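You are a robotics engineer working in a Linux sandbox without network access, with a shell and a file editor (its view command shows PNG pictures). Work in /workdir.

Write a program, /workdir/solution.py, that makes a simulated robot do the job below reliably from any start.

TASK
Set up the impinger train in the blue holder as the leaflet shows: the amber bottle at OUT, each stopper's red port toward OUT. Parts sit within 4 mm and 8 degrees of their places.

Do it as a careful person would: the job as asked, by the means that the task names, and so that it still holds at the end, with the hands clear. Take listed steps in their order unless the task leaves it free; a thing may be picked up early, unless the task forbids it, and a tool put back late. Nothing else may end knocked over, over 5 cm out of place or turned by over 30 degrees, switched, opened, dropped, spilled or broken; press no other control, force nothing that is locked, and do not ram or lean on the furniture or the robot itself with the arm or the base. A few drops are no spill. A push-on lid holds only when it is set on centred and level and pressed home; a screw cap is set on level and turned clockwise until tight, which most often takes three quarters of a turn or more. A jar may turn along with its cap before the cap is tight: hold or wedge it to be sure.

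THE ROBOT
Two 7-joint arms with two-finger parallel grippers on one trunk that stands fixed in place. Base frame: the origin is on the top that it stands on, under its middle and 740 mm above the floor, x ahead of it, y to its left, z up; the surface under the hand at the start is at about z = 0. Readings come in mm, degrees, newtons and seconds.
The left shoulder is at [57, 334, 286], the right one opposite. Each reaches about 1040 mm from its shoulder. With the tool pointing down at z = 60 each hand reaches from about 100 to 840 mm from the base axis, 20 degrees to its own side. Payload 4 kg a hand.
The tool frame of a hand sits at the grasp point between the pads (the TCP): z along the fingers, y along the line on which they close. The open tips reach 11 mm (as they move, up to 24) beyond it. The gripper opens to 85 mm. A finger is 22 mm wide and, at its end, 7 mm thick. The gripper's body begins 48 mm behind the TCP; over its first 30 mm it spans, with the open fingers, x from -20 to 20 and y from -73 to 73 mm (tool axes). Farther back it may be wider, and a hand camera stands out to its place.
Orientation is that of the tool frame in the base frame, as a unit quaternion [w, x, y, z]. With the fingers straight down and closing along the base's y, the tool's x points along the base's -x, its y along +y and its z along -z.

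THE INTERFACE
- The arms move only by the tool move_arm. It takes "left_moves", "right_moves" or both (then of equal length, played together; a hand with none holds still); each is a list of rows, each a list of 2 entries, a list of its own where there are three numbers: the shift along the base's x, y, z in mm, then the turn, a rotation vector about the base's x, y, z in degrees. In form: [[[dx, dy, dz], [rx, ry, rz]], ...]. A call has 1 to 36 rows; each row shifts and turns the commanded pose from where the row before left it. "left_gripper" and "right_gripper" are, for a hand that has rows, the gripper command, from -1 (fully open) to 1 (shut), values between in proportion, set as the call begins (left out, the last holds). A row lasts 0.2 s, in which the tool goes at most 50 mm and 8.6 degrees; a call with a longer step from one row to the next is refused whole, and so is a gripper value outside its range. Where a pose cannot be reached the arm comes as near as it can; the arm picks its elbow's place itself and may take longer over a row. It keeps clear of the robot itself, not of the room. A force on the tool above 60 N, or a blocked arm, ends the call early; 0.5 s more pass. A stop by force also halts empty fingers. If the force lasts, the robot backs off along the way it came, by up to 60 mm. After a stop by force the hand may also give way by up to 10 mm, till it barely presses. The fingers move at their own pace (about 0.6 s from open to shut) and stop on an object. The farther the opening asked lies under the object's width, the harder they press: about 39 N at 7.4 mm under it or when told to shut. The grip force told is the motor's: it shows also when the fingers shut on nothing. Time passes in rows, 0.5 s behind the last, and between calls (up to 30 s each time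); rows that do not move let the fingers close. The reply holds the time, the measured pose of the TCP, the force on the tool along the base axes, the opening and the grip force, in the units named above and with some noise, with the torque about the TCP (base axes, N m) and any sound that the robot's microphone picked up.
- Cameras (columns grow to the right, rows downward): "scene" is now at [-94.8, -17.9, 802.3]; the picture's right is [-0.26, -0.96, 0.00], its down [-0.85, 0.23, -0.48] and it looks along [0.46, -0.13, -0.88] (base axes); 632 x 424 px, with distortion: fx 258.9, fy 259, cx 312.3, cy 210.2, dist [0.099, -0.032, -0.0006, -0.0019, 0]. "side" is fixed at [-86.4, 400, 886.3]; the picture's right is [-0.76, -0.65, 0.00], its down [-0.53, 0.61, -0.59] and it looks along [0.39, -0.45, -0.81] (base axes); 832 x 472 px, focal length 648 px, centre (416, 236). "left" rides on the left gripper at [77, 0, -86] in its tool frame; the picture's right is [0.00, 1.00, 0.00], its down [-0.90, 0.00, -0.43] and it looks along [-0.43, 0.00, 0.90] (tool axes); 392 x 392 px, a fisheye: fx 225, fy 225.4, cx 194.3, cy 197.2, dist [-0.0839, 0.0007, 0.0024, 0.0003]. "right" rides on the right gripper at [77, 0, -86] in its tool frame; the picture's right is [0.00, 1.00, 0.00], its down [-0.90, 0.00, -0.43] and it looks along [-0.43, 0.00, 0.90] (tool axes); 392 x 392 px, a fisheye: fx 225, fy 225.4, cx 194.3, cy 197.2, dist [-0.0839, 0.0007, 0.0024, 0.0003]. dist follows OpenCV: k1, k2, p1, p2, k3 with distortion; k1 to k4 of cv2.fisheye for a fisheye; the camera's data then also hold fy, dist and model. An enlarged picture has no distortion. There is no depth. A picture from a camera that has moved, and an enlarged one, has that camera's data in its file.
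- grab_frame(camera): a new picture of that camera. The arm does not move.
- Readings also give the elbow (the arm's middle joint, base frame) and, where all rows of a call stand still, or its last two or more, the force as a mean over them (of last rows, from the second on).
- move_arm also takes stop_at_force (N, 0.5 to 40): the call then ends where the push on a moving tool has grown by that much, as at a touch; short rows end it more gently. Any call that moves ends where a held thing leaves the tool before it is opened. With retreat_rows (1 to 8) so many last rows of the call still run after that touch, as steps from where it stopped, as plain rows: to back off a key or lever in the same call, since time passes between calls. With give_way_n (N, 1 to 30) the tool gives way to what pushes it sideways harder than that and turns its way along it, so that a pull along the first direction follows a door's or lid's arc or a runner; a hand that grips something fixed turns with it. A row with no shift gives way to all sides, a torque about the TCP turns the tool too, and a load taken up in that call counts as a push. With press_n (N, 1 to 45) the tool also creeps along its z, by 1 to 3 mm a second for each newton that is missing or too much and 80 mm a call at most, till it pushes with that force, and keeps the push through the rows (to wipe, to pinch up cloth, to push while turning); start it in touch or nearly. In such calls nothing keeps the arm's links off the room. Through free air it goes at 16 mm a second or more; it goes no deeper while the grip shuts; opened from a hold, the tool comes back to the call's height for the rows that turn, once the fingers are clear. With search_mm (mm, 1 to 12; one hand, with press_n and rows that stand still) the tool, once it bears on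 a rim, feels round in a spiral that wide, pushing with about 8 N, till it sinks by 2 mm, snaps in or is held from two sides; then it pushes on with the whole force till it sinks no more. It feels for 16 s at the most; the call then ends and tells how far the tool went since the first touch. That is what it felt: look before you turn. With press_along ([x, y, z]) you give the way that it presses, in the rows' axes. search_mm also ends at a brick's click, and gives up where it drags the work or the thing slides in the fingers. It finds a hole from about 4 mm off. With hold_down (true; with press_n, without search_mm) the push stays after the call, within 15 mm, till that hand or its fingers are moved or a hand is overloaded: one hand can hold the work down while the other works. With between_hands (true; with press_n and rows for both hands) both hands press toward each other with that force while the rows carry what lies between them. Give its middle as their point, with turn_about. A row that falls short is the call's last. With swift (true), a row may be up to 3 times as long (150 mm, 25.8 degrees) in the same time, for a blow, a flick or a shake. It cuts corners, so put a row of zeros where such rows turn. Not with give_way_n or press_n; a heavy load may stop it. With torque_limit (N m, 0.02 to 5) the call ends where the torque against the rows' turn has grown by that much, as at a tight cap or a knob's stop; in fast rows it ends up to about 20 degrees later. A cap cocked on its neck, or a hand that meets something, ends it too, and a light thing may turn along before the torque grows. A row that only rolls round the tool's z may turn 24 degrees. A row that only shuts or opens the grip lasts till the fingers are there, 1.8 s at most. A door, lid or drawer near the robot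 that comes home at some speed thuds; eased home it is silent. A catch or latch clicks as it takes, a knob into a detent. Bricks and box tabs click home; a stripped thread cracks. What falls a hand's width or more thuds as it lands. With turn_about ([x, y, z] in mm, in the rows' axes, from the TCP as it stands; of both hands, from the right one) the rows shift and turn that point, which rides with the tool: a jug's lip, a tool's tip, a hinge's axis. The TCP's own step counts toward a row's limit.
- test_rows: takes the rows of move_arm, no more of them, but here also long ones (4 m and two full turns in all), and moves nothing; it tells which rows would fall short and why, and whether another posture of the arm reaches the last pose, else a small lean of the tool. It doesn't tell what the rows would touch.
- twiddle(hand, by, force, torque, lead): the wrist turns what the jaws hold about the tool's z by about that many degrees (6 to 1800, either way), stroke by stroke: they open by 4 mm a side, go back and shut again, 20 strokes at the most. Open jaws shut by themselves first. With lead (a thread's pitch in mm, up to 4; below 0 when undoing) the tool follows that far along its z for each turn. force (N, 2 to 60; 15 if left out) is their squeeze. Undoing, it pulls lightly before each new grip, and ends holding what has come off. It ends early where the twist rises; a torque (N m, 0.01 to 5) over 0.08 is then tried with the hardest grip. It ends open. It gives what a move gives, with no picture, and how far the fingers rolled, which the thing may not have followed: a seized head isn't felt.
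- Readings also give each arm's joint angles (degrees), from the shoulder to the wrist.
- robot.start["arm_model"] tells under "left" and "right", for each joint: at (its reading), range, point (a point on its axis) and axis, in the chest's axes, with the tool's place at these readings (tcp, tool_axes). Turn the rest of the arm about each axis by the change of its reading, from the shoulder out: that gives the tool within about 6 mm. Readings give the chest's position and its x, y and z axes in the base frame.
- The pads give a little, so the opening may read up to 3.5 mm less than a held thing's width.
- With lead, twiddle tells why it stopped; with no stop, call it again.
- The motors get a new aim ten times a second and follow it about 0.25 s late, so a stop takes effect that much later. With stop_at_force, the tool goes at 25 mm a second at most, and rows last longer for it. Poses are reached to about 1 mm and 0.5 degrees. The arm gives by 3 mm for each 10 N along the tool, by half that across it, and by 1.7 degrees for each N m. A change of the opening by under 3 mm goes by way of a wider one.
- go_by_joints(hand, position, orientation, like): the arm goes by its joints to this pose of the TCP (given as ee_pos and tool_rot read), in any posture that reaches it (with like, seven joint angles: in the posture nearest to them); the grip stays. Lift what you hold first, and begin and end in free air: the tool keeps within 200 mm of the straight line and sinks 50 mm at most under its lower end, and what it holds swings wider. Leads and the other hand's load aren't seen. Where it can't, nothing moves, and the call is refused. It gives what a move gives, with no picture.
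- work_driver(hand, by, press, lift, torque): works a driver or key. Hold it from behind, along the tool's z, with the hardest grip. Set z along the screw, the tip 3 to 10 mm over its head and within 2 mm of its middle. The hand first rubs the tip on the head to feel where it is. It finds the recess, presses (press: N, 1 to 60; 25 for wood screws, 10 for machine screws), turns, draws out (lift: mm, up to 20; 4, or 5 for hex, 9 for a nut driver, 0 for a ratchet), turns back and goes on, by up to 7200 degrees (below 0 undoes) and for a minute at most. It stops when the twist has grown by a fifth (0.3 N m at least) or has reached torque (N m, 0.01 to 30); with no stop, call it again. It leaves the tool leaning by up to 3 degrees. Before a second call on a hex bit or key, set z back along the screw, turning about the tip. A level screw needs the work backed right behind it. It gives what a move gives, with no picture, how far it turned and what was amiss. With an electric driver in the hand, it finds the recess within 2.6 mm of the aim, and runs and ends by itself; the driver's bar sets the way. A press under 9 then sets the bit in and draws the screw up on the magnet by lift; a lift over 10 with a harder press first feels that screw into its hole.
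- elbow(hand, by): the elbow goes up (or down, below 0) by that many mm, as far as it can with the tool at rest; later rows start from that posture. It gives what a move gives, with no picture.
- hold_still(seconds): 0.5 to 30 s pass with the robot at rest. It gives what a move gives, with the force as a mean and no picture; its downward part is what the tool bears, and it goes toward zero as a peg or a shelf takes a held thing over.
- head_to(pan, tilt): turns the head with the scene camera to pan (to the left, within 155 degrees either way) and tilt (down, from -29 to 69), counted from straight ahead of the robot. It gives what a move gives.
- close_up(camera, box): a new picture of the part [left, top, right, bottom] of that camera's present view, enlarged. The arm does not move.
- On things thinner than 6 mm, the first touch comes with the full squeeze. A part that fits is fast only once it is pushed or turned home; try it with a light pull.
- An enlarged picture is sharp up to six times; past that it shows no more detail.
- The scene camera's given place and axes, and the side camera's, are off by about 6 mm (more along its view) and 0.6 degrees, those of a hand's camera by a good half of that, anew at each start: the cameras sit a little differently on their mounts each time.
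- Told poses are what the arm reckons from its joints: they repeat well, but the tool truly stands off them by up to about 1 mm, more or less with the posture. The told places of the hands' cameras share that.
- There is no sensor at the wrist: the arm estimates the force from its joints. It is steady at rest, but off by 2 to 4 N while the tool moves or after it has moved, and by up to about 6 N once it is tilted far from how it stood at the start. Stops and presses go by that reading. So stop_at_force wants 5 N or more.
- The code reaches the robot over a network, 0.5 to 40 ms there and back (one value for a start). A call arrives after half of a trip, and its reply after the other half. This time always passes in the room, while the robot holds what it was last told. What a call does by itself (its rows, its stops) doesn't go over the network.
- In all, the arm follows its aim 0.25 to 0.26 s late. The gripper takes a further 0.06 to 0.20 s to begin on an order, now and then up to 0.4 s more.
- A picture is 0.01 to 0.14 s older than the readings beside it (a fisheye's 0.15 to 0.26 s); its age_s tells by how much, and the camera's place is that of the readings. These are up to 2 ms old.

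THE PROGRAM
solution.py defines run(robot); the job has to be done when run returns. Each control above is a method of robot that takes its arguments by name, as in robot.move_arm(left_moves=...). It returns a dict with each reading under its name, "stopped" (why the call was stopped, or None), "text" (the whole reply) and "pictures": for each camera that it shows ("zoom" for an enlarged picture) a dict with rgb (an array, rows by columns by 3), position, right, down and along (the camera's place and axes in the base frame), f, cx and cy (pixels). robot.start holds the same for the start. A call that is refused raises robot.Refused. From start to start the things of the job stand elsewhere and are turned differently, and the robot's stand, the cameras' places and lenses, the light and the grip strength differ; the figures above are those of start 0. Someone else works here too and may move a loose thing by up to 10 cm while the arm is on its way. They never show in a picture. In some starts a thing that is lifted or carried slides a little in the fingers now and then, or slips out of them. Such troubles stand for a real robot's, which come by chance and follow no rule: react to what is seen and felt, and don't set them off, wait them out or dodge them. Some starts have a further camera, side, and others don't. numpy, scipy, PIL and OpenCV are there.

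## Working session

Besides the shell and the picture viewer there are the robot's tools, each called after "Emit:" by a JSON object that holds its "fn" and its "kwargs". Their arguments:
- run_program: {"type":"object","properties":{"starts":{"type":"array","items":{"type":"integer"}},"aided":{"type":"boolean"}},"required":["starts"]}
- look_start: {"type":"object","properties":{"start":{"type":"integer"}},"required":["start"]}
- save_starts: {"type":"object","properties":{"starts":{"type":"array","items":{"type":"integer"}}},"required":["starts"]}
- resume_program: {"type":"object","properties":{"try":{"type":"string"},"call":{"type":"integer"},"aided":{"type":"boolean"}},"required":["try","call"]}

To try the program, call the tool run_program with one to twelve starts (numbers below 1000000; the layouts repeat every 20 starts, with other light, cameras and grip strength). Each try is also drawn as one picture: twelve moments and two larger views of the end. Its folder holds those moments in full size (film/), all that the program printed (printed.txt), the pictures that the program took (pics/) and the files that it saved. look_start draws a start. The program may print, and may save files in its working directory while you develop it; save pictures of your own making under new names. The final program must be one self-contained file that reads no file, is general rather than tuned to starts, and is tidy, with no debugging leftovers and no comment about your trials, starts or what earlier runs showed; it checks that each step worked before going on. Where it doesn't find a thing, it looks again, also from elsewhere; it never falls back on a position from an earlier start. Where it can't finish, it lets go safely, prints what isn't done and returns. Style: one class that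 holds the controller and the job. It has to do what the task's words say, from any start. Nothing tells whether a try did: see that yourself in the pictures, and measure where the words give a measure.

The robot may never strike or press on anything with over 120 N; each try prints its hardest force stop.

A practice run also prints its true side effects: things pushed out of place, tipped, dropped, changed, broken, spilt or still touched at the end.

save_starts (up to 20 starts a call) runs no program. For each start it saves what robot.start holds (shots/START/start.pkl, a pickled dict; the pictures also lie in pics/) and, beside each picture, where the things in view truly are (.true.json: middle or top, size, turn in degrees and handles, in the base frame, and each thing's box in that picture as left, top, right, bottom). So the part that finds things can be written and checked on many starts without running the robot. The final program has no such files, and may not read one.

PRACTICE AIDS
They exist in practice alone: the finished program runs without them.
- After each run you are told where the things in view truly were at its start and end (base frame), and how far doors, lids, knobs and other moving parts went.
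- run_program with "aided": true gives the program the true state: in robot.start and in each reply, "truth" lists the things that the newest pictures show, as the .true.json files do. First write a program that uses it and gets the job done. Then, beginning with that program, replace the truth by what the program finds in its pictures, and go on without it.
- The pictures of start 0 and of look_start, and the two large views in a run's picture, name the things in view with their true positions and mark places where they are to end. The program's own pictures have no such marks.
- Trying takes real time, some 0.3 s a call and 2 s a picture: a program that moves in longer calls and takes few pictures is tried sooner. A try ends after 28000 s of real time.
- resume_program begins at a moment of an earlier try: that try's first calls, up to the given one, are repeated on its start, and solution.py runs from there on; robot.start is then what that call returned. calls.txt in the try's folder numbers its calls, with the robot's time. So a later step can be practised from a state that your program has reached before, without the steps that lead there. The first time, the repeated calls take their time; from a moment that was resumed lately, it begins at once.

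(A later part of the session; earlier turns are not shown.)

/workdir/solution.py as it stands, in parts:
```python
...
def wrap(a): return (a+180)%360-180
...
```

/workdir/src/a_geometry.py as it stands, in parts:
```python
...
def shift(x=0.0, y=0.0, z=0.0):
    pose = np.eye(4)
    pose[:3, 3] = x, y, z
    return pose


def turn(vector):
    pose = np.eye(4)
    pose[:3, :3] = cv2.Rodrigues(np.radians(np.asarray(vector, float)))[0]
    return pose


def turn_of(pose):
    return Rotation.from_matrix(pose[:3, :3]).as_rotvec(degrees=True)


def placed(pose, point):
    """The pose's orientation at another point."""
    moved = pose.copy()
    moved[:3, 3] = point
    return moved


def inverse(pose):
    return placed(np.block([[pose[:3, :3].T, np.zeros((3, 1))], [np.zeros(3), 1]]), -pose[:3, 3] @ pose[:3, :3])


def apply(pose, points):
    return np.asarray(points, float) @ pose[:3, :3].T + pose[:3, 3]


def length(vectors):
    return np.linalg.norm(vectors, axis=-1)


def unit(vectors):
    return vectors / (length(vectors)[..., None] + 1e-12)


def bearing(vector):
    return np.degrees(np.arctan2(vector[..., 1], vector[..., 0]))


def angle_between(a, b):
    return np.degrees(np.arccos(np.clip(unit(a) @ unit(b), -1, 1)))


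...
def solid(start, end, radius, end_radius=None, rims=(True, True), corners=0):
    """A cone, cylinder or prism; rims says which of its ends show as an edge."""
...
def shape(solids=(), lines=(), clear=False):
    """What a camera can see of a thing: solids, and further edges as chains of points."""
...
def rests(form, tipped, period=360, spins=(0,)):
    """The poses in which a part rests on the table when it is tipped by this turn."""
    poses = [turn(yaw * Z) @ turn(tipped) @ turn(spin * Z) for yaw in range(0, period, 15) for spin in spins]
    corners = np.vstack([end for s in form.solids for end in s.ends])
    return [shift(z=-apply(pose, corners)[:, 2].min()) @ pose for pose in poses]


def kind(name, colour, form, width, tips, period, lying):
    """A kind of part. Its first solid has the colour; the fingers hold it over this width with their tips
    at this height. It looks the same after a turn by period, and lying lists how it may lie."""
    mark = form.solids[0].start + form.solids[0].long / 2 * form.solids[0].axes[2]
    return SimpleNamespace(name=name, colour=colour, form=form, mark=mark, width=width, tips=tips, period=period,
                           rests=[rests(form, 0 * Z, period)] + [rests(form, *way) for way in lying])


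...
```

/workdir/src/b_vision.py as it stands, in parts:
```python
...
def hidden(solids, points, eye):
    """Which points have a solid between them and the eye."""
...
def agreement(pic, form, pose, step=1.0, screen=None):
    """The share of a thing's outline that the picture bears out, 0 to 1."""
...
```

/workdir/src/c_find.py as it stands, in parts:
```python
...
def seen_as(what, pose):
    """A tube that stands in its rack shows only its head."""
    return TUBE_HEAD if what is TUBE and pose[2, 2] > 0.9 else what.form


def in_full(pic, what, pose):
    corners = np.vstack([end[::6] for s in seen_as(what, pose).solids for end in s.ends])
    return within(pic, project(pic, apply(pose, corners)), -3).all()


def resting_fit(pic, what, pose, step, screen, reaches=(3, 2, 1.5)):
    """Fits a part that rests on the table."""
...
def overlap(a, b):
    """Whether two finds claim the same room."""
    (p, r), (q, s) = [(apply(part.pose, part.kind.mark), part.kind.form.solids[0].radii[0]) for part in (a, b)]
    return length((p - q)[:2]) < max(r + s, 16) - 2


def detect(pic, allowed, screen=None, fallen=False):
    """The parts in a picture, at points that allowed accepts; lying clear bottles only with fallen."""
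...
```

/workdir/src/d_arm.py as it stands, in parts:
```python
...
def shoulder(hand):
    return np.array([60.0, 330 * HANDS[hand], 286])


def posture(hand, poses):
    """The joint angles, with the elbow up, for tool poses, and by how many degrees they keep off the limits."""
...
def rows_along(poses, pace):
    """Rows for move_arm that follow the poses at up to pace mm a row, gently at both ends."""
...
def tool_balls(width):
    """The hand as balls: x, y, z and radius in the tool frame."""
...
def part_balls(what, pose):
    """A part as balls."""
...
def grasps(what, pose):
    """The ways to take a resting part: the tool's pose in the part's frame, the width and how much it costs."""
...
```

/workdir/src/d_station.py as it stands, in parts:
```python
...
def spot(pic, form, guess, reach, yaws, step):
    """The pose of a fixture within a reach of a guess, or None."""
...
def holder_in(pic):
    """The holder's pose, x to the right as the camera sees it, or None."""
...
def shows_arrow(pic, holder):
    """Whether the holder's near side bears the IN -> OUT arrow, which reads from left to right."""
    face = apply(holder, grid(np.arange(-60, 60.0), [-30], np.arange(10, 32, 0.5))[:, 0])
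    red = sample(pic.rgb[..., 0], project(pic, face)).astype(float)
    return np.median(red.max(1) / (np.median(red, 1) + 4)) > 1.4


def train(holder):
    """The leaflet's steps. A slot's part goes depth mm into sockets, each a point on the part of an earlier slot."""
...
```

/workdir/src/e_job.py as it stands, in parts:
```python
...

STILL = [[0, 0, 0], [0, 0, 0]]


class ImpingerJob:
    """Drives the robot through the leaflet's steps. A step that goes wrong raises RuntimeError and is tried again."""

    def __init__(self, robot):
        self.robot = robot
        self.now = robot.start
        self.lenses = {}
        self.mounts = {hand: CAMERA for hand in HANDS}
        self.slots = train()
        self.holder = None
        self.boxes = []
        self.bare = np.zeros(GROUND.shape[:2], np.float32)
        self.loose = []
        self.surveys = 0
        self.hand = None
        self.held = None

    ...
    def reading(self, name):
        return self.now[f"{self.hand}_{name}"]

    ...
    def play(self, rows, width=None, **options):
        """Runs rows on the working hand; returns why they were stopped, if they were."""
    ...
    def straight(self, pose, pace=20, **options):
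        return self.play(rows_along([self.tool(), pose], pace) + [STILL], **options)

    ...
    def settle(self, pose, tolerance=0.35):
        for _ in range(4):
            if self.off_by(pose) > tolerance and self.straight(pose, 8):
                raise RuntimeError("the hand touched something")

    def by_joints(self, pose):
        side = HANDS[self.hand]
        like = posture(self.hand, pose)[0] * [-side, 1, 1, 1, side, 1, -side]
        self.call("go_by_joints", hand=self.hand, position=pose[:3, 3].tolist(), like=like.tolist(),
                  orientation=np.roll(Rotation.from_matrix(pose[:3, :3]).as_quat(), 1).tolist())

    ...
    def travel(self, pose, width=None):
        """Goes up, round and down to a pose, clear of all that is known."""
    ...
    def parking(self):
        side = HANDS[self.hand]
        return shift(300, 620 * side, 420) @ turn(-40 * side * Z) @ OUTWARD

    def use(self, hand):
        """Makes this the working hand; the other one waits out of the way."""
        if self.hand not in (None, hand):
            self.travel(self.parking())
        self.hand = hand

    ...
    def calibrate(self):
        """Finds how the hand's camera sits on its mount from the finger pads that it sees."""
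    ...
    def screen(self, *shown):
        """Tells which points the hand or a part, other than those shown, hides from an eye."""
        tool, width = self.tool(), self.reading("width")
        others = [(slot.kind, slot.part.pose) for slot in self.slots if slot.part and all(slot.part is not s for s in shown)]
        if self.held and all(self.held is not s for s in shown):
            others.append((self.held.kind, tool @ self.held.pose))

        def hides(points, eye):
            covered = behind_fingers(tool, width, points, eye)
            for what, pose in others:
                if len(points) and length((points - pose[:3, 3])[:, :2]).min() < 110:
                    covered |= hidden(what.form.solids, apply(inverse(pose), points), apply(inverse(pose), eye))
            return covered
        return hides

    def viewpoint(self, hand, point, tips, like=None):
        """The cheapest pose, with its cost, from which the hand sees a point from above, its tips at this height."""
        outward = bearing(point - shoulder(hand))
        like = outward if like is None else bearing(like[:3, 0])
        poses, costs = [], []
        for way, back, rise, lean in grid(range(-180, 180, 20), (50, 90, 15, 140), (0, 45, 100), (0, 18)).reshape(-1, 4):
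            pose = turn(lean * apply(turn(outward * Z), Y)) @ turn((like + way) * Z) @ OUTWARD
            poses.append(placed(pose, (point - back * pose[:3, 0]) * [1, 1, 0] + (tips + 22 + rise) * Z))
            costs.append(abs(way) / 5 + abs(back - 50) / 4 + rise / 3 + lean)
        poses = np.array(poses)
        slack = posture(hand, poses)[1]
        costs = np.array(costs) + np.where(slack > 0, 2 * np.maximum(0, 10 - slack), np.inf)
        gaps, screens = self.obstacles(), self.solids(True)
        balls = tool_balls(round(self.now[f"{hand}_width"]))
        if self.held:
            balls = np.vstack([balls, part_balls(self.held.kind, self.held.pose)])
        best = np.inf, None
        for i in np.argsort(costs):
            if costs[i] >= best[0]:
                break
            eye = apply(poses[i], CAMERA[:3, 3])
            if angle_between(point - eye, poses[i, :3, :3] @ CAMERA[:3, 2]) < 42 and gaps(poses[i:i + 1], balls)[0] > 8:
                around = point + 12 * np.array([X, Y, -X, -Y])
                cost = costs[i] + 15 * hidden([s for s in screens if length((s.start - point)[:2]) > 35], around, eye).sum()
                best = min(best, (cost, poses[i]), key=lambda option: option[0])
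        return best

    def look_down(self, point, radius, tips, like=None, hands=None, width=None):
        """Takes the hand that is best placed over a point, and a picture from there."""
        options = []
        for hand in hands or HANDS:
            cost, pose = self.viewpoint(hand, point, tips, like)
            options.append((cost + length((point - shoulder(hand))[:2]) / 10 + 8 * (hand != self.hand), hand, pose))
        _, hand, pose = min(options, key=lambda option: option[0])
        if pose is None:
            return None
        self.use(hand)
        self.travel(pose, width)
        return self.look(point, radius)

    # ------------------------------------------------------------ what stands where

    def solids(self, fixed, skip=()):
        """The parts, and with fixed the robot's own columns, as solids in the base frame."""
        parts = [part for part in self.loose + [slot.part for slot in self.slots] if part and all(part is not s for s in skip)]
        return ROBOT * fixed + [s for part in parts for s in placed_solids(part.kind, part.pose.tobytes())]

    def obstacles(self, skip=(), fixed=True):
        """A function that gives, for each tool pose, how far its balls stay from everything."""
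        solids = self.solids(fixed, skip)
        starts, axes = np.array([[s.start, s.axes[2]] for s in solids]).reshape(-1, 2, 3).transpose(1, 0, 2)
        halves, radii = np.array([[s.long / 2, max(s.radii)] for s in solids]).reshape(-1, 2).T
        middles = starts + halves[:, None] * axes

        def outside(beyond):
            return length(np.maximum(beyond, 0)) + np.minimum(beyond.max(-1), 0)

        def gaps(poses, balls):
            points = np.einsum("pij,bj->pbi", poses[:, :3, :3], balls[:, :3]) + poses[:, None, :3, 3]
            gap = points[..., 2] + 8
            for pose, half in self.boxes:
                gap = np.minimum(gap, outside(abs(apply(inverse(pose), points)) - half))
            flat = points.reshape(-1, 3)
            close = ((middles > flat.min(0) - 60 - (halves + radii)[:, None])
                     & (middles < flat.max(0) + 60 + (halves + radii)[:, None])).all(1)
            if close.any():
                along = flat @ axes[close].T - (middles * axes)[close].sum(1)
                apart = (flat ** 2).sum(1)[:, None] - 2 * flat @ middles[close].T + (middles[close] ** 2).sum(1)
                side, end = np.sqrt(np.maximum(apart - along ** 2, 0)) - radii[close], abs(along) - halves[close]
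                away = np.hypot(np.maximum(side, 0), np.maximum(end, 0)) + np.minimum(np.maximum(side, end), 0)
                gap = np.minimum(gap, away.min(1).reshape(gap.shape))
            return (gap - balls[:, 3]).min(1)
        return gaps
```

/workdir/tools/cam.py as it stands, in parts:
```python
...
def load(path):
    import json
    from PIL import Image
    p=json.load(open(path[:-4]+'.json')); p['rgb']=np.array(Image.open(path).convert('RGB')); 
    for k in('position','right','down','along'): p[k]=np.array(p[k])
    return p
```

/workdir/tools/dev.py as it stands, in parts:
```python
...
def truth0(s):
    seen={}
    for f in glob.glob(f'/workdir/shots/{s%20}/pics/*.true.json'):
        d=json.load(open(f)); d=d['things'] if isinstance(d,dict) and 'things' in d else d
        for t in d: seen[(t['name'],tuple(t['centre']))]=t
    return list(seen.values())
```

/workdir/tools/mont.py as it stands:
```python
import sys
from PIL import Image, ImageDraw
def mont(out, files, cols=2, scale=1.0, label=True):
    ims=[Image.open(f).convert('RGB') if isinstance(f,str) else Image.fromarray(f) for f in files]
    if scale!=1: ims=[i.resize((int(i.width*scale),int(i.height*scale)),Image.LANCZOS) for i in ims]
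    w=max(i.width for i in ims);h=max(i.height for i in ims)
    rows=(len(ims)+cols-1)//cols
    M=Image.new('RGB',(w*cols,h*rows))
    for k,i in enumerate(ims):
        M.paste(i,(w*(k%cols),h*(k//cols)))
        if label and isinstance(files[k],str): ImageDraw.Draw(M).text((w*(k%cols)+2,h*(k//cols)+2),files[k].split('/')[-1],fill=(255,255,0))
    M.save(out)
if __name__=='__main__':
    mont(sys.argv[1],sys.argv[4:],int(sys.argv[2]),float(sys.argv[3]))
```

```bash
cd /workdir; python3 - <<'EOF'
s=open('src/e_job.py').read()
s=s.replace('''        self.slots = train()
        self.holder = None
        self.boxes = []
        self.bare = np.zeros(GROUND.shape[:2], np.float32)
        self.loose = []
''','''        self.slots = []
        self.holder = None
        self.fixtures = []
        self.loose = []
''')
i=s.index('    # ------------------------------------------------------------ what stands where')
s=s[:i]+'''    # ------------------------------------------------------------ what stands where

    def solids(self, fixed, skip=()):
        """The parts, and with fixed the robot's own columns, as solids in the base frame."""
        parts = without(self.loose + [slot.part for slot in self.slots], None, *skip)
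        return ROBOT * fixed + [s for part in parts for s in placed_solids(part.kind.name, part.pose.tobytes())]

    def obstacles(self, skip=(), fixed=True):
        """A function that gives, for each tool pose, how far its balls stay from everything."""
        solids = self.solids(fixed, skip)
        starts, axes = np.array([[s.start, s.axes[2]] for s in solids]).reshape(-1, 2, 3).transpose(1, 0, 2)
        halves, radii = np.array([[s.long / 2, max(s.radii)] for s in solids]).reshape(-1, 2).T
        middles = starts + halves[:, None] * axes
        boxes = [(inverse(thing.pose @ thing.kind.middle), thing.kind.half) for thing in self.fixtures]

        def outside(beyond):
            return length(np.maximum(beyond, 0)) + np.minimum(beyond.max(-1), 0)

        def gaps(poses, balls):
            points = np.einsum("pij,bj->pbi", poses[:, :3, :3], balls[:, :3]) + poses[:, None, :3, 3]
            gap = points[..., 2] + 8
            for into, half in boxes:
                gap = np.minimum(gap, outside(abs(apply(into, points)) - half))
            points = points.reshape(-1, 3)
            close = ((middles > points.min(0) - 60 - (halves + radii)[:, None])
                     & (middles < points.max(0) + 60 + (halves + radii)[:, None])).all(1)
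            if close.any():
                along = points @ axes[close].T - (middles * axes)[close].sum(1)
                apart = (points ** 2).sum(1)[:, None] - 2 * points @ middles[close].T + (middles[close] ** 2).sum(1)
                side = np.sqrt(np.maximum(apart - along ** 2, 0)) - radii[close]
                away = outside(np.stack([side, abs(along) - halves[close]], -1))
                gap = np.minimum(gap, away.min(1).reshape(gap.shape))
            return (gap - balls[:, 3]).min(1)
        return gaps

    def prepare(self):
        """Takes both hands out of the way and calibrates their cameras."""
        for self.hand in HANDS:
            self.straight(shift(z=400 - self.tool()[2, 3]) @ self.tool(), 40)
        for self.hand in sorted(HANDS, key=lambda hand: -self.now[f"{hand}_ee_pos"][1] * HANDS[hand]):
            self.by_joints(self.parking())
        for self.hand in HANDS:
            self.calibrate()
        self.hand = None

    def head_on(self, point, radius):
        self.call("head_to", pan=float(bearing(point + 90 * X)), tilt=60)
        self.frame("scene")
        return self.look(point, radius, "scene")

    def find_station(self):
        """Finds the holder, its OUT end and the fixed things around it."""
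        for x, y in ((300, -200), (300, 150), (300, -500), (300, 450), (550, -300), (550, 300)):
            holder = holder_in(self.head_on(np.array([x, y, HOLDER_TOP]), 300))
            if holder is not None:
                break
        else:
            raise RuntimeError("the blue holder is not in sight")
        pic = self.head_on(holder[:3, 3], 190)
        holder = next(pose for pose in (holder_in(pic), holder) if pose is not None)
        self.holder = SimpleNamespace(kind=HOLDER, pose=holder)
        self.fixtures = [self.holder]
        for what, guess, radius, reach in ((LEAFLET, shift(0, 200), 380, 140), (PLATE, shift(200), 230, 100)):
            pic_of = self.look(apply(holder @ guess @ what.middle, (0, 0, what.half[2])), radius, "scene")
            pose = spot(pic_of, what.form, holder @ guess, reach, range(-14, 15, 2), 4)
            if pose is not None or what is LEAFLET:
                self.fixtures.append(SimpleNamespace(kind=what, pose=holder @ guess if pose is None else pose))
        close = self.look_down(apply(holder, HOLDER_TOP * Z), 150, 260)
        exact = close and holder_in(close)
        if exact is None:
            raise RuntimeError("the hand's camera does not show the holder")
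        exact = exact if exact[:3, 0] @ holder[:3, 0] > 0 else exact @ turn(180 * Z)
        for thing in self.fixtures:
            thing.pose = shift(*(exact - holder)[:3, 3]) @ thing.pose
        self.holder.pose = exact if shows_arrow(pic, holder) else exact @ turn(180 * Z)
        self.slots = train(self.holder)

    def note(self, pic, close, fallen=False):
        """Enters the loose parts in a picture into the map; a close one overrules what was seen before."""
        gaps, fingers = self.obstacles(self.loose), self.screen()

        def in_sight(point, eye):
            ray = point + np.arange(2, min(eye[2] - point[2], 260), 6)[:, None] * (eye - point) / (eye - point)[2]
            return (length((point - self.holder.pose[:3, 3])[:2]) < 900 and not fingers(point[None], eye)[0]
                    and gaps(np.eye(4)[None], np.pad(ray, ((0, 0), (0, 1))))[0] > 0)

        finds = detect(pic, in_sight, fingers, fallen)
        for part in finds:
            rivals = [old for old in self.loose if overlap(part, old)]
            part.misses = max([old.misses for old in rivals if old.kind is part.kind], default=0)
            if all(part.score + 0.25 * close > old.score for old in rivals):
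                self.loose = without(self.loose, *rivals) + [part]
        for old in without(self.loose, *finds) * close:
            if in_full(pic, old.kind, old.pose) and in_sight(apply(old.pose, old.kind.mark), pic.eye):
                pose = resting_fit(pic, old.kind, old.pose, 1.5, fingers)
                old.score = min(old.score, agreement(pic, seen_as(old.kind, pose), pose, 1.5, fingers))
        self.loose = [part for part in self.loose if part.score > 0.3]
        return [part for part in self.loose if any(part is find for find in finds)]

    def survey(self, wanted=None):
        """Looks over the table around the holder, from other places each time, until the wanted kind shows."""
        again = self.surveys > 0
        aside = (0, 110, 55, 165)[self.surveys % 4]
        self.surveys += 1
        lanes = np.arange(-440 - 220 * again, 441 + 220 * again, 220) + aside + self.holder.pose[1, 3]
        reaches = np.arange(115 - aside / 2, 620 + 100 * again, 215)
        cells = [np.array([x, y, 20]) for i, y in enumerate(lanes) for x in reaches[::(-1) ** i]]
        leaflets = [inverse(thing.pose) for thing in self.fixtures if thing.kind is LEAFLET]
        for cell in cells[::1 if self.hand == "right" else -1]:
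            if any(abs(x) < 120 and y > 100 for x, y, _ in (apply(into, cell) for into in leaflets)):
                continue
            pic = self.look_down(cell, 165, 290, 85)
            finds = self.note(pic, again, again) if pic else []
            if any(part.kind is wanted and part.score > 0.45 for part in finds):
                return
        tubes = np.array([part.pose[:3, 3] for part in self.loose if part.kind is TUBE and part.pose[2, 2] > 0.9])
        tubes = tubes[length(tubes - np.median(tubes, 0)) < 90] if len(tubes) else tubes
        if len(tubes) > 1 and not any(thing.kind is RACK for thing in self.fixtures):
            along = np.linalg.svd(tubes - tubes.mean(0))[2][0]
            self.fixtures.append(SimpleNamespace(kind=RACK, pose=shift(*tubes.mean(0)[:2]) @ turn(bearing(along) * Z)))

    def seek(self, slot):
        """A loose part for a slot, seen afresh from above."""
        surveys = 0
        while True:
            parts = [part for part in self.loose if part.kind is slot.kind]
            if not parts:
                if surveys == 2:
                    raise RuntimeError(f"no {slot.kind.name} is in sight")
                surveys += 1
                self.survey(slot.kind)
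                continue
            options = [(part, self.plan(part, slot)) for part in sorted(parts, key=lambda part: -part.score)[:4]]
            part, way = min(options, key=lambda option: min(option[1].cost, 500) + 300 * option[0].misses
                            + 1500 * max(0, 0.55 - option[0].score))
            point = apply(part.pose, part.kind.mark)
            pic = self.look_down(point, 125, 215 + 0.4 * point[2], 60, way.hand and (way.hand, part.pose @ way.grasp))
            finds = [find for find in self.note(pic, True, slot.tries > 1) if find.kind is slot.kind] if pic else []
            if finds:
                return min(finds, key=lambda find: length(apply(find.pose, find.kind.mark) - point) - 300 * find.score)
            self.loose = without(self.loose, part)

    # ------------------------------------------------------------ planning

    def target(self, slot):
        """Where a slot's part belongs, going by the parts that it sits in."""
        mouths = np.array([apply(below.part.pose, socket) for below, socket in slot.sockets])
        way = bearing(mouths[1] - mouths[0] if len(mouths) > 1 else self.holder.pose[:3, 0])
        return shift(*mouths.mean(0) - slot.depth * Z) @ turn(way * Z)

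    def strain(self, hand, tools, width, gaps, rise):
        """How awkward and how tight it is to get to each of these tool poses, and up from there."""
        slack = np.minimum(posture(hand, tools)[1], posture(hand, shift(z=rise + 30) @ tools)[1])
        costs = np.where(slack > 0, 4 * np.maximum(0, 12 - slack), np.inf)
        fit = np.flatnonzero(slack > 0)
        if len(fit):
            balls = tool_balls(width)
            steps = [shift(z=5) @ tools[fit], shift(z=25) @ tools[fit], tools[fit] @ shift(z=-25), tools[fit] @ shift(z=-50)]
            room = np.min([gaps(step, balls) for step in steps], 0)
            costs[fit] += np.where(np.minimum(room, gaps(tools[fit], balls)) > 0.3, 2 * np.maximum(0, 8 - room) ** 2, np.inf)
        return costs

    def plan(self, part, slot):
        """The best hand and grasp to take a part to its slot, or to a free spot if none leads there."""
        gaps = self.obstacles([part])
        ways = grasps(part.kind, part.pose)
        rng = np.random.default_rng(slot.tries)
        options = []
        for hand in HANDS:
            tools = np.array([part.pose @ way.grasp for way in ways])
            near = length((part.pose[:3, 3] - shoulder(hand))[:2]) + length((self.holder.pose[:3, 3] - shoulder(hand))[:2])
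            options += [(way.cost + near / 25 + 10 * (hand != self.hand) + 25 * part.misses * rng.random(), hand, way)
                        for way, slack in zip(ways, posture(hand, tools)[1]) if slack > 0]
        turns = np.array([turn(angle * Z) for angle in range(0, 360, part.kind.period)])
        best = SimpleNamespace(cost=np.inf, hand=None)
        for cost, hand, way in sorted(options, key=lambda option: option[0]):
            if cost >= best.cost:
                break
            cost += self.strain(hand, (part.pose @ way.grasp)[None], way.width + OPENING, gaps, slot.depth)[0]
            if cost < best.cost:
                tools = self.target(slot) @ turns @ way.grasp
                costs = self.strain(hand, tools, way.width + RELEASE, gaps, slot.depth) + self.view_cost(hand, tools)
                cost += min(costs.min(), 400 + 3 * angle_between(way.grasp[:3, 2], -Z))
                if cost < best.cost:
                    best = SimpleNamespace(cost=cost, hand=hand, grasp=way.grasp, width=way.width,
                                           spin=turns[costs.argmin()] if costs.min() < 400 else None)
        return best

    def view_cost(self, hand, tools):
        """Favours a wrist in mid range and a camera on the OUT side, where the train is not built yet."""
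        return abs(posture(hand, tools)[0][:, 6]) / 15 + 8 * (1 - tools[:, :3, 0] @ self.holder.pose[:3, 0])

    # ------------------------------------------------------------ taking and putting

    def sight(self, part, reach, freedom):
        """Measures a part that is not in the hand from where the hand is; returns how well it shows."""
        form = seen_as(part.kind, part.pose)
        corners = apply(part.pose, np.vstack([end for s in form.solids for end in s.ends]))
        middle = (corners.min(0) + corners.max(0)) / 2
        pic = self.look(middle, length(corners - middle).max() + 16)
        part.pose, score = locate([(pic, form)], part.pose, placed(np.eye(4), apply(part.pose, part.kind.mark)),
                                  reach, freedom, self.screen(part))
        return score

    def take(self, part, way, rise):
        """Grips a part and lifts it."""
        what, standing = part.kind, part.pose[2, 2] > 0.9
        self.use(way.hand)
        self.travel(part.pose @ way.grasp @ shift(z=-40), way.width + OPENING)
        part.misses += 1
        freedom = [3, 3, 0, 0, 0, 0 if standing and what.period == 15 else 6]
        if self.sight(part, (7, 7, 0), freedom) < 0.42:
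            part.score = min(part.score, 0.5) - 0.1
            raise RuntimeError(f"the {what.name} is not where it was")
        self.settle(part.pose @ way.grasp @ shift(z=-40), 1)
        if self.straight(part.pose @ way.grasp, 5, stop_at_force=9):
            raise RuntimeError(f"the fingers met something on their way to the {what.name}")
        if self.sight(part, (2.4, 2.4, 0), np.multiply(freedom, 0.5)) < 0.3:
            raise RuntimeError(f"the {what.name} is not between the fingers")
        self.settle(part.pose @ way.grasp)
        self.play([STILL] * 4, max(0, way.width - 9))
        if abs(self.reading("width") - way.width) > 3.5:
            raise RuntimeError(f"the fingers did not get the {what.name}")
        pose = inverse(self.tool()) @ part.pose
        centre = apply(pose, (0, 0, (inverse(pose))[2, 3]))
        self.held = SimpleNamespace(kind=what, pose=shift(y=-centre[1]) @ pose, width=self.reading("width"), spin=way.spin)
        self.loose = without(self.loose, part)
        for slot in self.slots:
            slot.part = None if slot.part is part else slot.part
        self.straight(shift(z=rise + 25) @ self.tool(), 12)

    def check_grip(self, pic):
        """Measures how the held part sits in the fingers; returns how well it shows."""
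        what, tool = self.held.kind, self.tool()
        pose = tool @ self.held.pose
        frame = placed(pose, tool[:3, 3])
        frame[:3, :3] = np.stack([np.cross(tool[:3, 1], pose[:3, 2]), tool[:3, 1], pose[:3, 2]], 1)
        frame[:3, :2] = np.stack([unit(frame[:3, 0]), np.cross(pose[:3, 2], unit(frame[:3, 0]))], 1)
        freedom = [1, 0.7, 1.5, 2 if what is BEND else 0.5, 1.5, 0 if what.period == 15 else 1.5]
        pose, score = locate([(pic, what.form)], pose, frame, (1.8, 1.2, 0), freedom, self.screen(self.held))
        self.held.pose = inverse(tool) @ pose
        return score

    def hover(self, slot, gap):
        """The tool's pose that holds the part this far over the mouth of its sockets."""
        return shift(z=slot.depth + gap) @ self.target(slot) @ self.held.spin @ inverse(self.held.pose)

    def aim(self, slot, pics, reach):
        """Takes one more picture and measures both the sockets and the held part."""
        tool = self.tool()
        mouth = apply(self.target(slot), slot.depth * Z)
        foot, grip = (tool @ self.held.pose)[:3, 3], tool[:3, 3]
        pics.append(self.look_at([mouth, foot, grip], 62 if slot.kind.width > 30 else 44))
        for below, socket in slot.sockets:
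            part = below.part
            form = part.kind.form if part is self.holder else seen_as(part.kind, part.pose)
            freedom = [3, 3, 0, 0, 0, 0.3 if part is self.holder else 3 * (part.kind is STOPPER)]
            pose, score = locate([(pics[-1], form)], part.pose, placed(np.eye(4), apply(part.pose, socket)), (reach, reach, 0),
                                 freedom, self.screen(part))
            if score > 0.3:
                part.pose = pose
            elif len(pics) == 1:
                raise RuntimeError(f"the socket for the {slot.kind.name} does not show")
        self.check_grip(pics[-1])

    def look_at(self, points, margin):
        """A picture of the hand's camera that takes in all these points."""
        eye = apply(self.tool() @ self.mounts[self.hand], 0 * X)
        rays = unit(np.array(points) - eye)
        a, b = np.unravel_index((rays @ rays.T).argmin(), (len(rays),) * 2)
        distance = length(points[0] - eye)
        return self.look(eye + distance * unit(rays[a] + rays[b]), distance * length(rays[a] - rays[b]) / 2 + margin * 0.7)

    def insert(self, slot):
        """Puts the held part into its sockets and pushes it home."""
        hover = self.hover(slot, 5)
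        aside = unit(hover[:3, 0] * [1, 1, 0]) * (30 + slot.kind.width)
        gaps = self.obstacles()
        balls = np.vstack([tool_balls(round(self.held.width)), part_balls(slot.kind, self.held.pose)])
        stands = [shift(*(rise * Z - share * aside)) @ hover for share in (1, 0.6, 0) for rise in range(10, 90, 10)]
        stand = next((pose for pose in stands if posture(self.hand, pose)[1] > 0 and gaps(
            np.linspace(pose, placed(pose, [*hover[:2, 3], pose[2, 3]]), 6), balls).min() > 4), stands[-1])
        self.travel(stand)
        pics = []
        self.aim(slot, pics, 5)
        hover = self.hover(slot, 5)
        above = placed(hover, [*hover[:2, 3], self.tool()[2, 3]])
        self.play(rows_along([self.tool(), above], 20) + rows_along([above, hover], 12) + [STILL])
        for attempt in range(3):
            self.aim(slot, pics, 1.8)
            self.settle(self.hover(slot, 5), 0.25)
            seat = self.hover(slot, -slot.depth)
            slow = [1.5] * 6
            far = max(slot.depth - 4 - 3, 0)
            steps = slow + [far / np.ceil(far / 5)] * int(np.ceil(far / 5)) + [1.5] * 4
            self.play([[[0, 0, -step], [0, 0, 0]] for step in steps], stop_at_force=12)
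            left = self.tool()[2, 3] - seat[2, 3]
            if left > 2.5:
                self.play([STILL] * 3, press_n=15, search_mm=3, press_along=[0, 0, -1])
                left = self.tool()[2, 3] - seat[2, 3]
            if left < 2.5:
                return
            self.straight(placed(self.tool(), [*self.tool()[:2, 3], seat[2, 3] + slot.depth + 5]), 8)
        raise RuntimeError(f"the {slot.kind.name} does not go in")

    def release(self):
        """Opens the fingers and backs off; returns the part as it was left."""
        part = SimpleNamespace(kind=self.held.kind, pose=self.tool() @ self.held.pose, score=0.6, misses=0)
        width, self.held = self.held.width, None
        self.play([STILL] * 3, width + RELEASE)
        self.straight(self.tool() @ shift(z=-40), 10)
        return part

    def set_down(self):
        """Stands the held part on a free spot of the table beside the holder."""
        gaps = self.obstacles()
        spots = np.array([self.holder.pose @ shift(x, y) @ turn(way * Z) for x in range(-280, 161, 40)
                          for y in (-110, -75, 75, 110) for way in range(0, 360, 45)])
        spots = spots[gaps(spots, np.array([[0, 0, 45, 40]])) > 0]
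        tools = spots @ inverse(self.held.pose)
        costs = self.strain(self.hand, tools, round(self.held.width) + RELEASE, gaps, 40)
        costs += self.strain(self.hand, spots @ shift(z=40) @ OUTWARD, 40, gaps, 100)
        if not np.isfinite(costs).any():
            raise RuntimeError(f"there is no room to set the {self.held.kind.name} down")
        tool = tools[costs.argmin()]
        self.travel(shift(z=25) @ tool)
        self.play([[[0, 0, -step], [0, 0, 0]] for step in [5] * 3 + [1.2] * 12], stop_at_force=6)
        self.loose.append(self.release())

    def verify(self, slot):
        """Whether a slot's part shows where it belongs."""
        part, target = slot.part, self.target(slot)
        score = self.sight(part, (1.8, 1.8, 0), [1.5, 1.5, 1.5, 1, 1, 0 if part.kind.period == 15 else 3])
        twist = abs(wrap((bearing(part.pose[:3, 0]) - bearing(target[:3, 0])) * 360 / part.kind.period)) * part.kind.period / 360
        return (score > 0.4 and length((part.pose - target)[:3, 3]) < 3.2 and angle_between(part.pose[:3, 2], Z) < 5
                and (twist < 6 or part.kind.period < 90))

    def fill(self, slot):
        """One try at a slot."""
        if not self.held:
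            part = slot.part or self.seek(slot)
            way = self.plan(part, slot)
            if not way.hand:
                part.misses += 1
                raise RuntimeError(f"the fingers cannot get at the {slot.kind.name}")
            self.take(part, way, 110 if slot.kind is TUBE else slot.depth)
        if self.held.spin is None:
            return self.set_down()
        self.insert(slot)
        slot.part = self.release()
        slot.done = self.verify(slot)
        if slot.done:
            slot.part.pose = placed(turn(bearing(slot.part.pose[:3, 0]) * Z), [*slot.part.pose[:2, 3], self.target(slot)[2, 3]])

    def recover(self):
        """Gets the hand clear after a mishap, and looks for a part that it has lost."""
        lost = self.held and self.reading("width") < self.held.width - 4
        place = self.tool()[:3, 3] * [1, 1, 0] + 15 * Z
        if lost:
            self.held = None
        if not self.held:
            self.play([STILL] * 3, min(85, self.reading("width") + 14))
        self.straight(shift(z=np.clip(260 - self.tool()[2, 3], 0, 130)) @ self.tool(), 15)
        if lost:
            pic = self.look_down(place, 170, 290, 85)
            if pic:
                self.note(pic, True, True)

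    def work(self):
        self.prepare()
        self.find_station()
        self.survey()
        for slot in self.slots:
            while not slot.done and slot.tries < 5 and all(below.done for below, _ in slot.sockets):
                slot.tries += 1
                try:
                    self.fill(slot)
                except (RuntimeError, self.robot.Refused) as trouble:
                    print(f"{slot.kind.name}: {trouble}")
                    self.recover()
            if self.held:
                self.set_down()
        self.use(None)

    def run(self):
        try:
            self.work()
        except (RuntimeError, self.robot.Refused) as trouble:
            print(f"stopped: {trouble}")
        undone = [slot.kind.name for slot in self.slots if not slot.done] if self.slots else ["everything"]
        print("not done: " + ", ".join(undone) if undone else "the train is set up")


def run(robot):
    ImpingerJob(robot).run()
'''
s=s.replace('''STILL = [[0, 0, 0], [0, 0, 0]]
''','''STILL = [[0, 0, 0], [0, 0, 0]]
OPENING, RELEASE = 14, 8


def without(things, *left_out):
    return [thing for thing in things if all(thing is not other for other in left_out)]


@lru_cache(256)
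def placed_solids(name, pose_bytes):
    pose = np.frombuffer(pose_bytes).reshape(4, 4)
    solids = next(what for what in KINDS if what.name == name).form.solids
    return [solid(apply(pose, s.start), apply(pose, s.start + s.long * s.axes[2]), max(s.radii)) for s in solids]
''')
old=s[s.index('    def look_down('):s.index('    # ------------------------------------------------------------ what stands where')]
new='''    def look_down(self, point, radius, tips, width=85, like=None):
        """Takes the hand that is best placed over a point, and a picture from there; like is a hand with its next pose."""
        options = []
        for hand in HANDS:
            liked = like and like[0] == hand
            cost, pose = self.viewpoint(hand, point, tips, like[1] if liked else None)
            options.append((cost + length((point - shoulder(hand))[:2]) / 10 + 12 * (hand != self.hand) - 60 * bool(liked), hand, pose))
        _, hand, pose = min(options, key=lambda option: option[0])
        if pose is None:
            return None
        self.use(hand)
        self.travel(pose, width)
        return self.look(point, radius)

'''
s=s.replace(old,new)
s=s.replace('''like = outward if like is None else bearing(like[:3, 0])''','''like = outward if like is None else bearing(like[:3, 0] - like[:3, 2] * like[2, 0] / like[2, 2])''')
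s=s.replace("(50, 90, 15, 140)","(20, 60, 100, 140)").replace("abs(back - 50) / 4","abs(back - 20) / 5")
s=s.replace('''        others = [(slot.kind, slot.part.pose) for slot in self.slots if slot.part and all(slot.part is not s for s in shown)]
        if self.held and all(self.held is not s for s in shown):
            others.append((self.held.kind, tool @ self.held.pose))
''','''        others = [(part.kind, part.pose) for part in without([slot.part for slot in self.slots], None, *shown)]
        others += [(part.kind, tool @ part.pose) for part in without([self.held], None, *shown)]
''').replace("covered |= hidden(what.form.solids,","covered |= hidden(what.form.opaque,")
open('src/e_job.py','w').write(s)
EOF
cat > tools/devwrap.py <<'EOF'


# ================= development logging (not part of the final file)
import pickle as _pk, time as _tm, traceback as _tb
np.set_printoptions(suppress=True, linewidth=200, precision=1)
_LOG = open('log.txt', 'w'); _FITS = []; _CALLS = []; _J = [None]
def _say(*a):
    print(*a, file=_LOG, flush=True)
_locate0 = locate
def _name(form):
    return next((k.name for k in KINDS if k.form is form), 'head' if form is TUBE_HEAD else 'holder' if form is HOLDER.form else '?')
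def _truth(name, pose):
    key = {'clear bottle': 'clear', 'amber bottle': 'amber', 'head': 'dip', 'dip tube': 'dip', 'glass bend': 'bend', 'inlet filter': 'filter', 'hose barb': 'barb'}.get(name, name)
    c = apply(pose, [0, 0, {'clear': 50, 'amber': 50, 'dip': 58, 'filter': 23, 'barb': 23}.get(key, 20)])
    T = [t for t in _J[0].truth if key in t['name']]
    if not T: return f'c {c}'
    t = min(T, key=lambda t: length(c - t['centre']))
    return f"c {c} err {c - t['centre']} yaw {bearing(pose[:3, 0]):.1f}/{t.get('yaw')} tilt {angle_between(pose[:3, 2], Z):.1f}/{t.get('tilt')}"
def locate(views, pose, frame, reach, freedom, screen):
    p, s = _locate0(views, pose, frame, reach, freedom, screen)
    n = _name(views[0][1]); d = inverse(frame) @ p @ inverse(pose) @ frame
    _say(f'   fit #{getattr(views[-1][0], "n", 0)} {n} s {s:.2f} d {d[:3, 3]} r {turn_of(d)}', _truth(n, p))
    j = _J[0]
    _FITS.append(dict(n=[getattr(v[0], 'n', 0) for v in views], name=n, guess=pose, pose=p, score=s, frame=frame, reach=reach, freedom=freedom, tool=j.tool(), width=j.reading('width'),
                      cams=[(v[0].pose, v[0].focal, v[0].centre) for v in views], held=j.held and (j.held.kind.name, j.held.pose),
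                      parts=[(s.kind.name, s.part.pose) for s in j.slots if s.part], step=j.step))
    return p, s
_Base = ImpingerJob
class ImpingerJob(_Base):
    def __init__(self, robot):
        super().__init__(robot); _J[0] = self; self.truth = robot.start.get('truth', []); self.n = 0; self.t0 = _tm.time(); self.step = ''
    def call(self, control, **k):
        self.n += 1
        try: r = super().call(control, **k)
        except self.robot.Refused as e:
            _say(self.n, control, 'REFUSED', e); raise
        self.truth = r.get('truth', self.truth)
        _CALLS.append((self.n, control, k, {a: b for a, b in r.items() if a != 'pictures'}))
        if control in ('move_arm', 'go_by_joints'):
            rows = k.get(f'{self.hand}_moves', []); d = np.sum([x[0] for x in rows], 0) if rows else ''
            extra = [l for l in r['text'].split('\n') if not l.startswith(('t:', 'left_', 'right_', 'chest', 'head pan', 'left joints', 'right joints'))]
            _say(self.n, f't{r["t"]:.0f}', self.hand[0], control[:4], len(rows), d, {a: (round(b, 2) if isinstance(b, float) else b) for a, b in k.items() if 'moves' not in a and control == 'move_arm'} or '',
                 '->', np.array(self.reading('ee_pos')), 'F', np.array(self.reading('ft_force')), 'w', self.reading('width'), self.reading('grip_force'), r['stopped'] or '', ' | '.join(extra)[:300])
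        return r
    def look(self, *a, **k):
        p = super().look(*a, **k); p.n = self.n; return p
    def note(self, pic, *a, **k):
        f = super().note(pic, *a, **k)
        _say(f'   note #{pic.n}', ' '.join(f"{p.kind.name.split()[0][:5]}{'' if p.pose[2,2] > .9 else '_L'}({p.pose[0,3]:.0f},{p.pose[1,3]:.0f}):{p.score*100:.0f}" for p in f))
        _FITS.append(dict(n=[pic.n], name='note', cams=[(pic.pose, pic.focal, pic.centre)], finds=[(p.kind.name, p.pose, p.score) for p in f], step=self.step))
        return f
    def take(self, part, way, *a):
        _say(f'  take {part.kind.name} {part.pose[:3,3]} {way.hand} cost {way.cost:.0f} lean {angle_between((part.pose@way.grasp)[:3,2],-Z):.0f}/{angle_between(way.grasp[:3,2],-Z):.0f} w {way.width} direct {way.spin is not None}')
        return super().take(part, way, *a)
    def fill(self, slot):
        self.step = f'{[s is slot for s in self.slots].index(True)} {slot.kind.name} try {slot.tries}'
        _say(f'== {self.step} real {_tm.time() - self.t0:.0f} cpu {_tm.process_time():.0f}')
        try: return super().fill(slot)
        except Exception as e:
            _say('  !!', repr(e)); raise
        finally:
            _say('  done' if slot.done else '  NOT DONE'); self.dump()
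    def survey(self, *a):
        super().survey(*a)
        _say('MAP', ' '.join(f"{p.kind.name.split()[0][:5]}{'' if p.pose[2,2] > .9 else '_L'}({p.pose[0,3]:.0f},{p.pose[1,3]:.0f}):{p.score*100:.0f}" for p in self.loose))
        _say('FIX', [(t.pose[:3, 3].round(1).tolist(), round(float(bearing(t.pose[:3, 0])), 1)) for t in self.fixtures])
    def dump(self):
        _pk.dump(dict(fits=_FITS, calls=_CALLS, mounts=self.mounts), open('dev.pkl', 'wb'))
    def run(self):
        try: super().run()
        except Exception:
            _say(_tb.format_exc()); print(_tb.format_exc()[-900:])
        _say('END real', round(_tm.time() - self.t0), 'cpu', round(_tm.process_time())); self.dump()
EOF
cat > tools/build.sh <<'EOF'
#!/bin/bash
cd /workdir
cat src/*.py > solution.py
if [ "$1" != final ]; then cat tools/devwrap.py >> solution.py; fi
if [ -n "$2" ]; then cat "$2" >> solution.py; fi
python3 -c "import solution" && wc -l solution.py
EOF
chmod +x tools/build.sh; tools/build.sh
```

```text
1405 solution.py
```

```bash
cd /workdir; cat > tools/t12.py <<'EOF'
exec(open('tools/dev.py').read())
NM={'clear':CLEAR,'amber':AMBER,'stopper':STOPPER,'dip':TUBE,'bend':BEND,'filter':FILTER,'barb':BARB}
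def mock(s):
    st=pickle.load(open(f'shots/{s}/start.pkl','rb')); j=ImpingerJob(SimpleNamespace(start=st)); tr=truth0(s)
    tub=[t['centre'] for t in tr if t['name']=='dip tube']
    H=np.r_[np.mean(tub,0)[:2]-[30,370],0]
    j.holder=SimpleNamespace(kind=HOLDER,pose=shift(*H)@turn(-90*Z)); j.slots=train(j.holder)
    j.fixtures=[j.holder,SimpleNamespace(kind=LEAFLET,pose=j.holder.pose@shift(0,200)),SimpleNamespace(kind=PLATE,pose=j.holder.pose@shift(230,30)),SimpleNamespace(kind=RACK,pose=shift(*H+[30,370,0]))]
    for t in tr:
        k=next((v for n,v in NM.items() if n in t['name']),None)
        if k:
            pose=shift(*t['centre'][:2],6*(k is TUBE))@turn(t['yaw']*Z)
            if t['tilt']>45: pose=shift(*t['centre'][:2])@turn(t['yaw']*Z)@k.rests[1][0]@shift(z=-20)
            j.loose.append(SimpleNamespace(kind=k,pose=pose,score=.8,misses=0))
    j.hand='right'
    return j
if __name__=='__main__':
  for s in map(int,sys.argv[1:]):
    j=mock(s); out=[]; t0=time.time()
    for slot in j.slots:
        P=[p for p in j.loose if p.kind is slot.kind]
        if not P: 
            out.append('?'); slot.part=SimpleNamespace(kind=slot.kind,pose=j.target(slot)); continue
        part,w=min([(p,j.plan(p,slot)) for p in P],key=lambda a:a[1].cost)
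        if w.hand:
            j.hand=w.hand; T=j.target(slot)@(w.spin if w.spin is not None else np.eye(4))@w.grasp
            out.append(f"{slot.kind.name.split()[-1][:3]}:{w.hand[0]}{w.cost:.0f}/{angle_between((part.pose@w.grasp)[:3,2],-Z):.0f}@{bearing(T[:3,0]):.0f}{'' if w.spin is not None else ' SETDOWN'}")
        else: out.append(slot.kind.name+' NONE')
        j.loose=without(j.loose,part); slot.part=SimpleNamespace(kind=slot.kind,pose=j.target(slot))
    print(s,f'{time.time()-t0:.0f}s',' '.join(out))
EOF
python3 tools/t12.py 0 1 2 3 4 5 7 8 14 17 19
```

```text
0 8s bot:r37/0@-60 bot:r40/0@-60 bot:r43/0@-60 bot:l46/0@-75 sto:l37/0@-75 sto:l41/0@-60 sto:r49/0@-60 sto:r67/20@-60 tub:l47/0@-90 tub:l39/0@-90 tub:l39/0@-90 tub:l57/10@-90 ben:l48/0@-90 ben:r50/0@-90 ben:r70/12@-90 fil:r41/0@-75 ?
1 6s bot:r40/0@-60 bot:r53/10@-45 bot:r61/20@-75 bot:r47/10@-75 sto:r34/0@-75 sto:r51/0@-45 sto:r54/0@-60 sto:r61/10@-60 tub:r38/0@-90 tub:r45/0@-90 tub:r50/0@-90 tub:r45/0@-90 ben:r31/0@-90 ben:r33/0@-90 ben:r31/0@-90 fil:l132/10@-75 ?
2 5s bot:l43/0@-60 bot:r65/0@-60 bot:l84/20@-75 bot:l46/10@-75 sto:l32/0@-60 sto:l35/0@-60 sto:l40/0@-60 sto:r52/0@-60 tub:l42/0@-90 tub:l33/0@-90 tub:l34/0@-90 tub:l41/0@-90 ben:l38/0@-90 ben:l43/0@-90 ben:l45/0@-90 fil:r61/0@-75 ?
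3 7s bot:r47/10@-45 bot:r47/10@-60 bot:r106/37@-90 bot:r27/0@-60 sto:r49/0@-45 sto:r46/0@-60 sto:r36/0@-60 sto:r40/0@-60 tub:r45/0@-90 tub:r44/0@-90 tub:r34/0@-90 tub:r35/0@-90 ben:r35/0@-90 ben:r39/0@-90 ben:r58/12@-90 fil:r40/0@-75 ?
4 7s bot:l44/0@-60 bot:l53/10@-75 bot:r96/10@-60 bot:l74/20@-75 sto:l33/0@-60 sto:l38/0@-75 sto:l42/0@-60 sto:l43/0@-105 tub:l32/0@-90 tub:l33/0@-90 tub:l34/0@-90 tub:l41/0@-90 ben:l34/0@-90 ben:l38/0@-90 ben:r58/0@-90 fil:l48/0@-75 ?
5 6s bot:r32/0@-60 bot:r37/0@-60 bot:r47/10@-45 bot:r55/10@-45 sto:r36/0@-60 sto:r37/0@-60 sto:r45/0@-60 sto:r136/45@105 tub:r44/0@-90 tub:r44/0@-90 tub:r44/0@-90 tub:r54/0@-90 ben:r39/0@-90 ben:r120/45@90 glass bend NONE fil:l56/0@-75 ?
7 8s bot:r37/0@-60 bot:r41/0@-60 bot:r63/10@-60 bot:r47/0@-60 sto:r39/0@-60 sto:r42/0@-60 sto:r45/0@-60 sto:r100/37@-75 tub:l47/0@-90 tub:l39/0@-90 tub:l39/0@-90 tub:l57/10@-90 ben:l41/0@-90 ben:r53/0@-90 ben:l105/10@-90 fil:l45/0@-75 ?
8 6s bot:r42/0@-60 bot:r49/0@-60 bot:r71/10@-60 bot:r55/0@-60 sto:l43/0@-60 sto:l43/0@-60 sto:l51/10@-135 sto:l86/10@45 tub:l32/0@-90 tub:l37/0@-90 tub:l48/10@-90 tub:l67/10@-90 ben:l32/0@-90 ben:l36/0@-90 ben:l44/0@-90 fil:l41/0@-75 ?
14 8s bot:r42/0@-60 bot:r42/0@-60 bot:l45/0@-75 bot:l49/10@-75 sto:l37/0@-90 sto:l38/0@-90 sto:r63/10@-30 sto:r68/20@-45 tub:l44/0@-90 tub:l47/0@-90 tub:l56/10@-90 tub:l80/10@-90 ben:l37/0@-90 ben:r63/10@-90 ben:l79/10@-90 fil:l42/0@-75 ?
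17 7s bot:r41/0@-60 bot:r43/0@-60 bot:r45/0@-60 bot:l44/0@-75 sto:l40/0@-105 sto:l45/0@-150 sto:r49/0@-60 sto:l86/10@-15 tub:l36/0@-90 tub:l37/0@-90 tub:l42/0@-90 tub:l52/10@-90 ben:l42/0@-90 ben:l46/0@-90 ben:l47/0@-90 fil:l44/0@-75 ?
19 8s bot:r39/0@-60 bot:l44/0@-60 bot:r55/0@-60 bot:r46/0@-60 sto:r44/0@-60 sto:l46/0@-90 sto:l42/0@-60 sto:l66/10@-105 tub:l35/0@-90 tub:l36/0@-90 tub:l40/0@-90 tub:l51/10@-90 ben:r49/0@-90 ben:r43/0@-90 ben:r631/10@180 SETDOWN fil:r129/54@-90 ?
```

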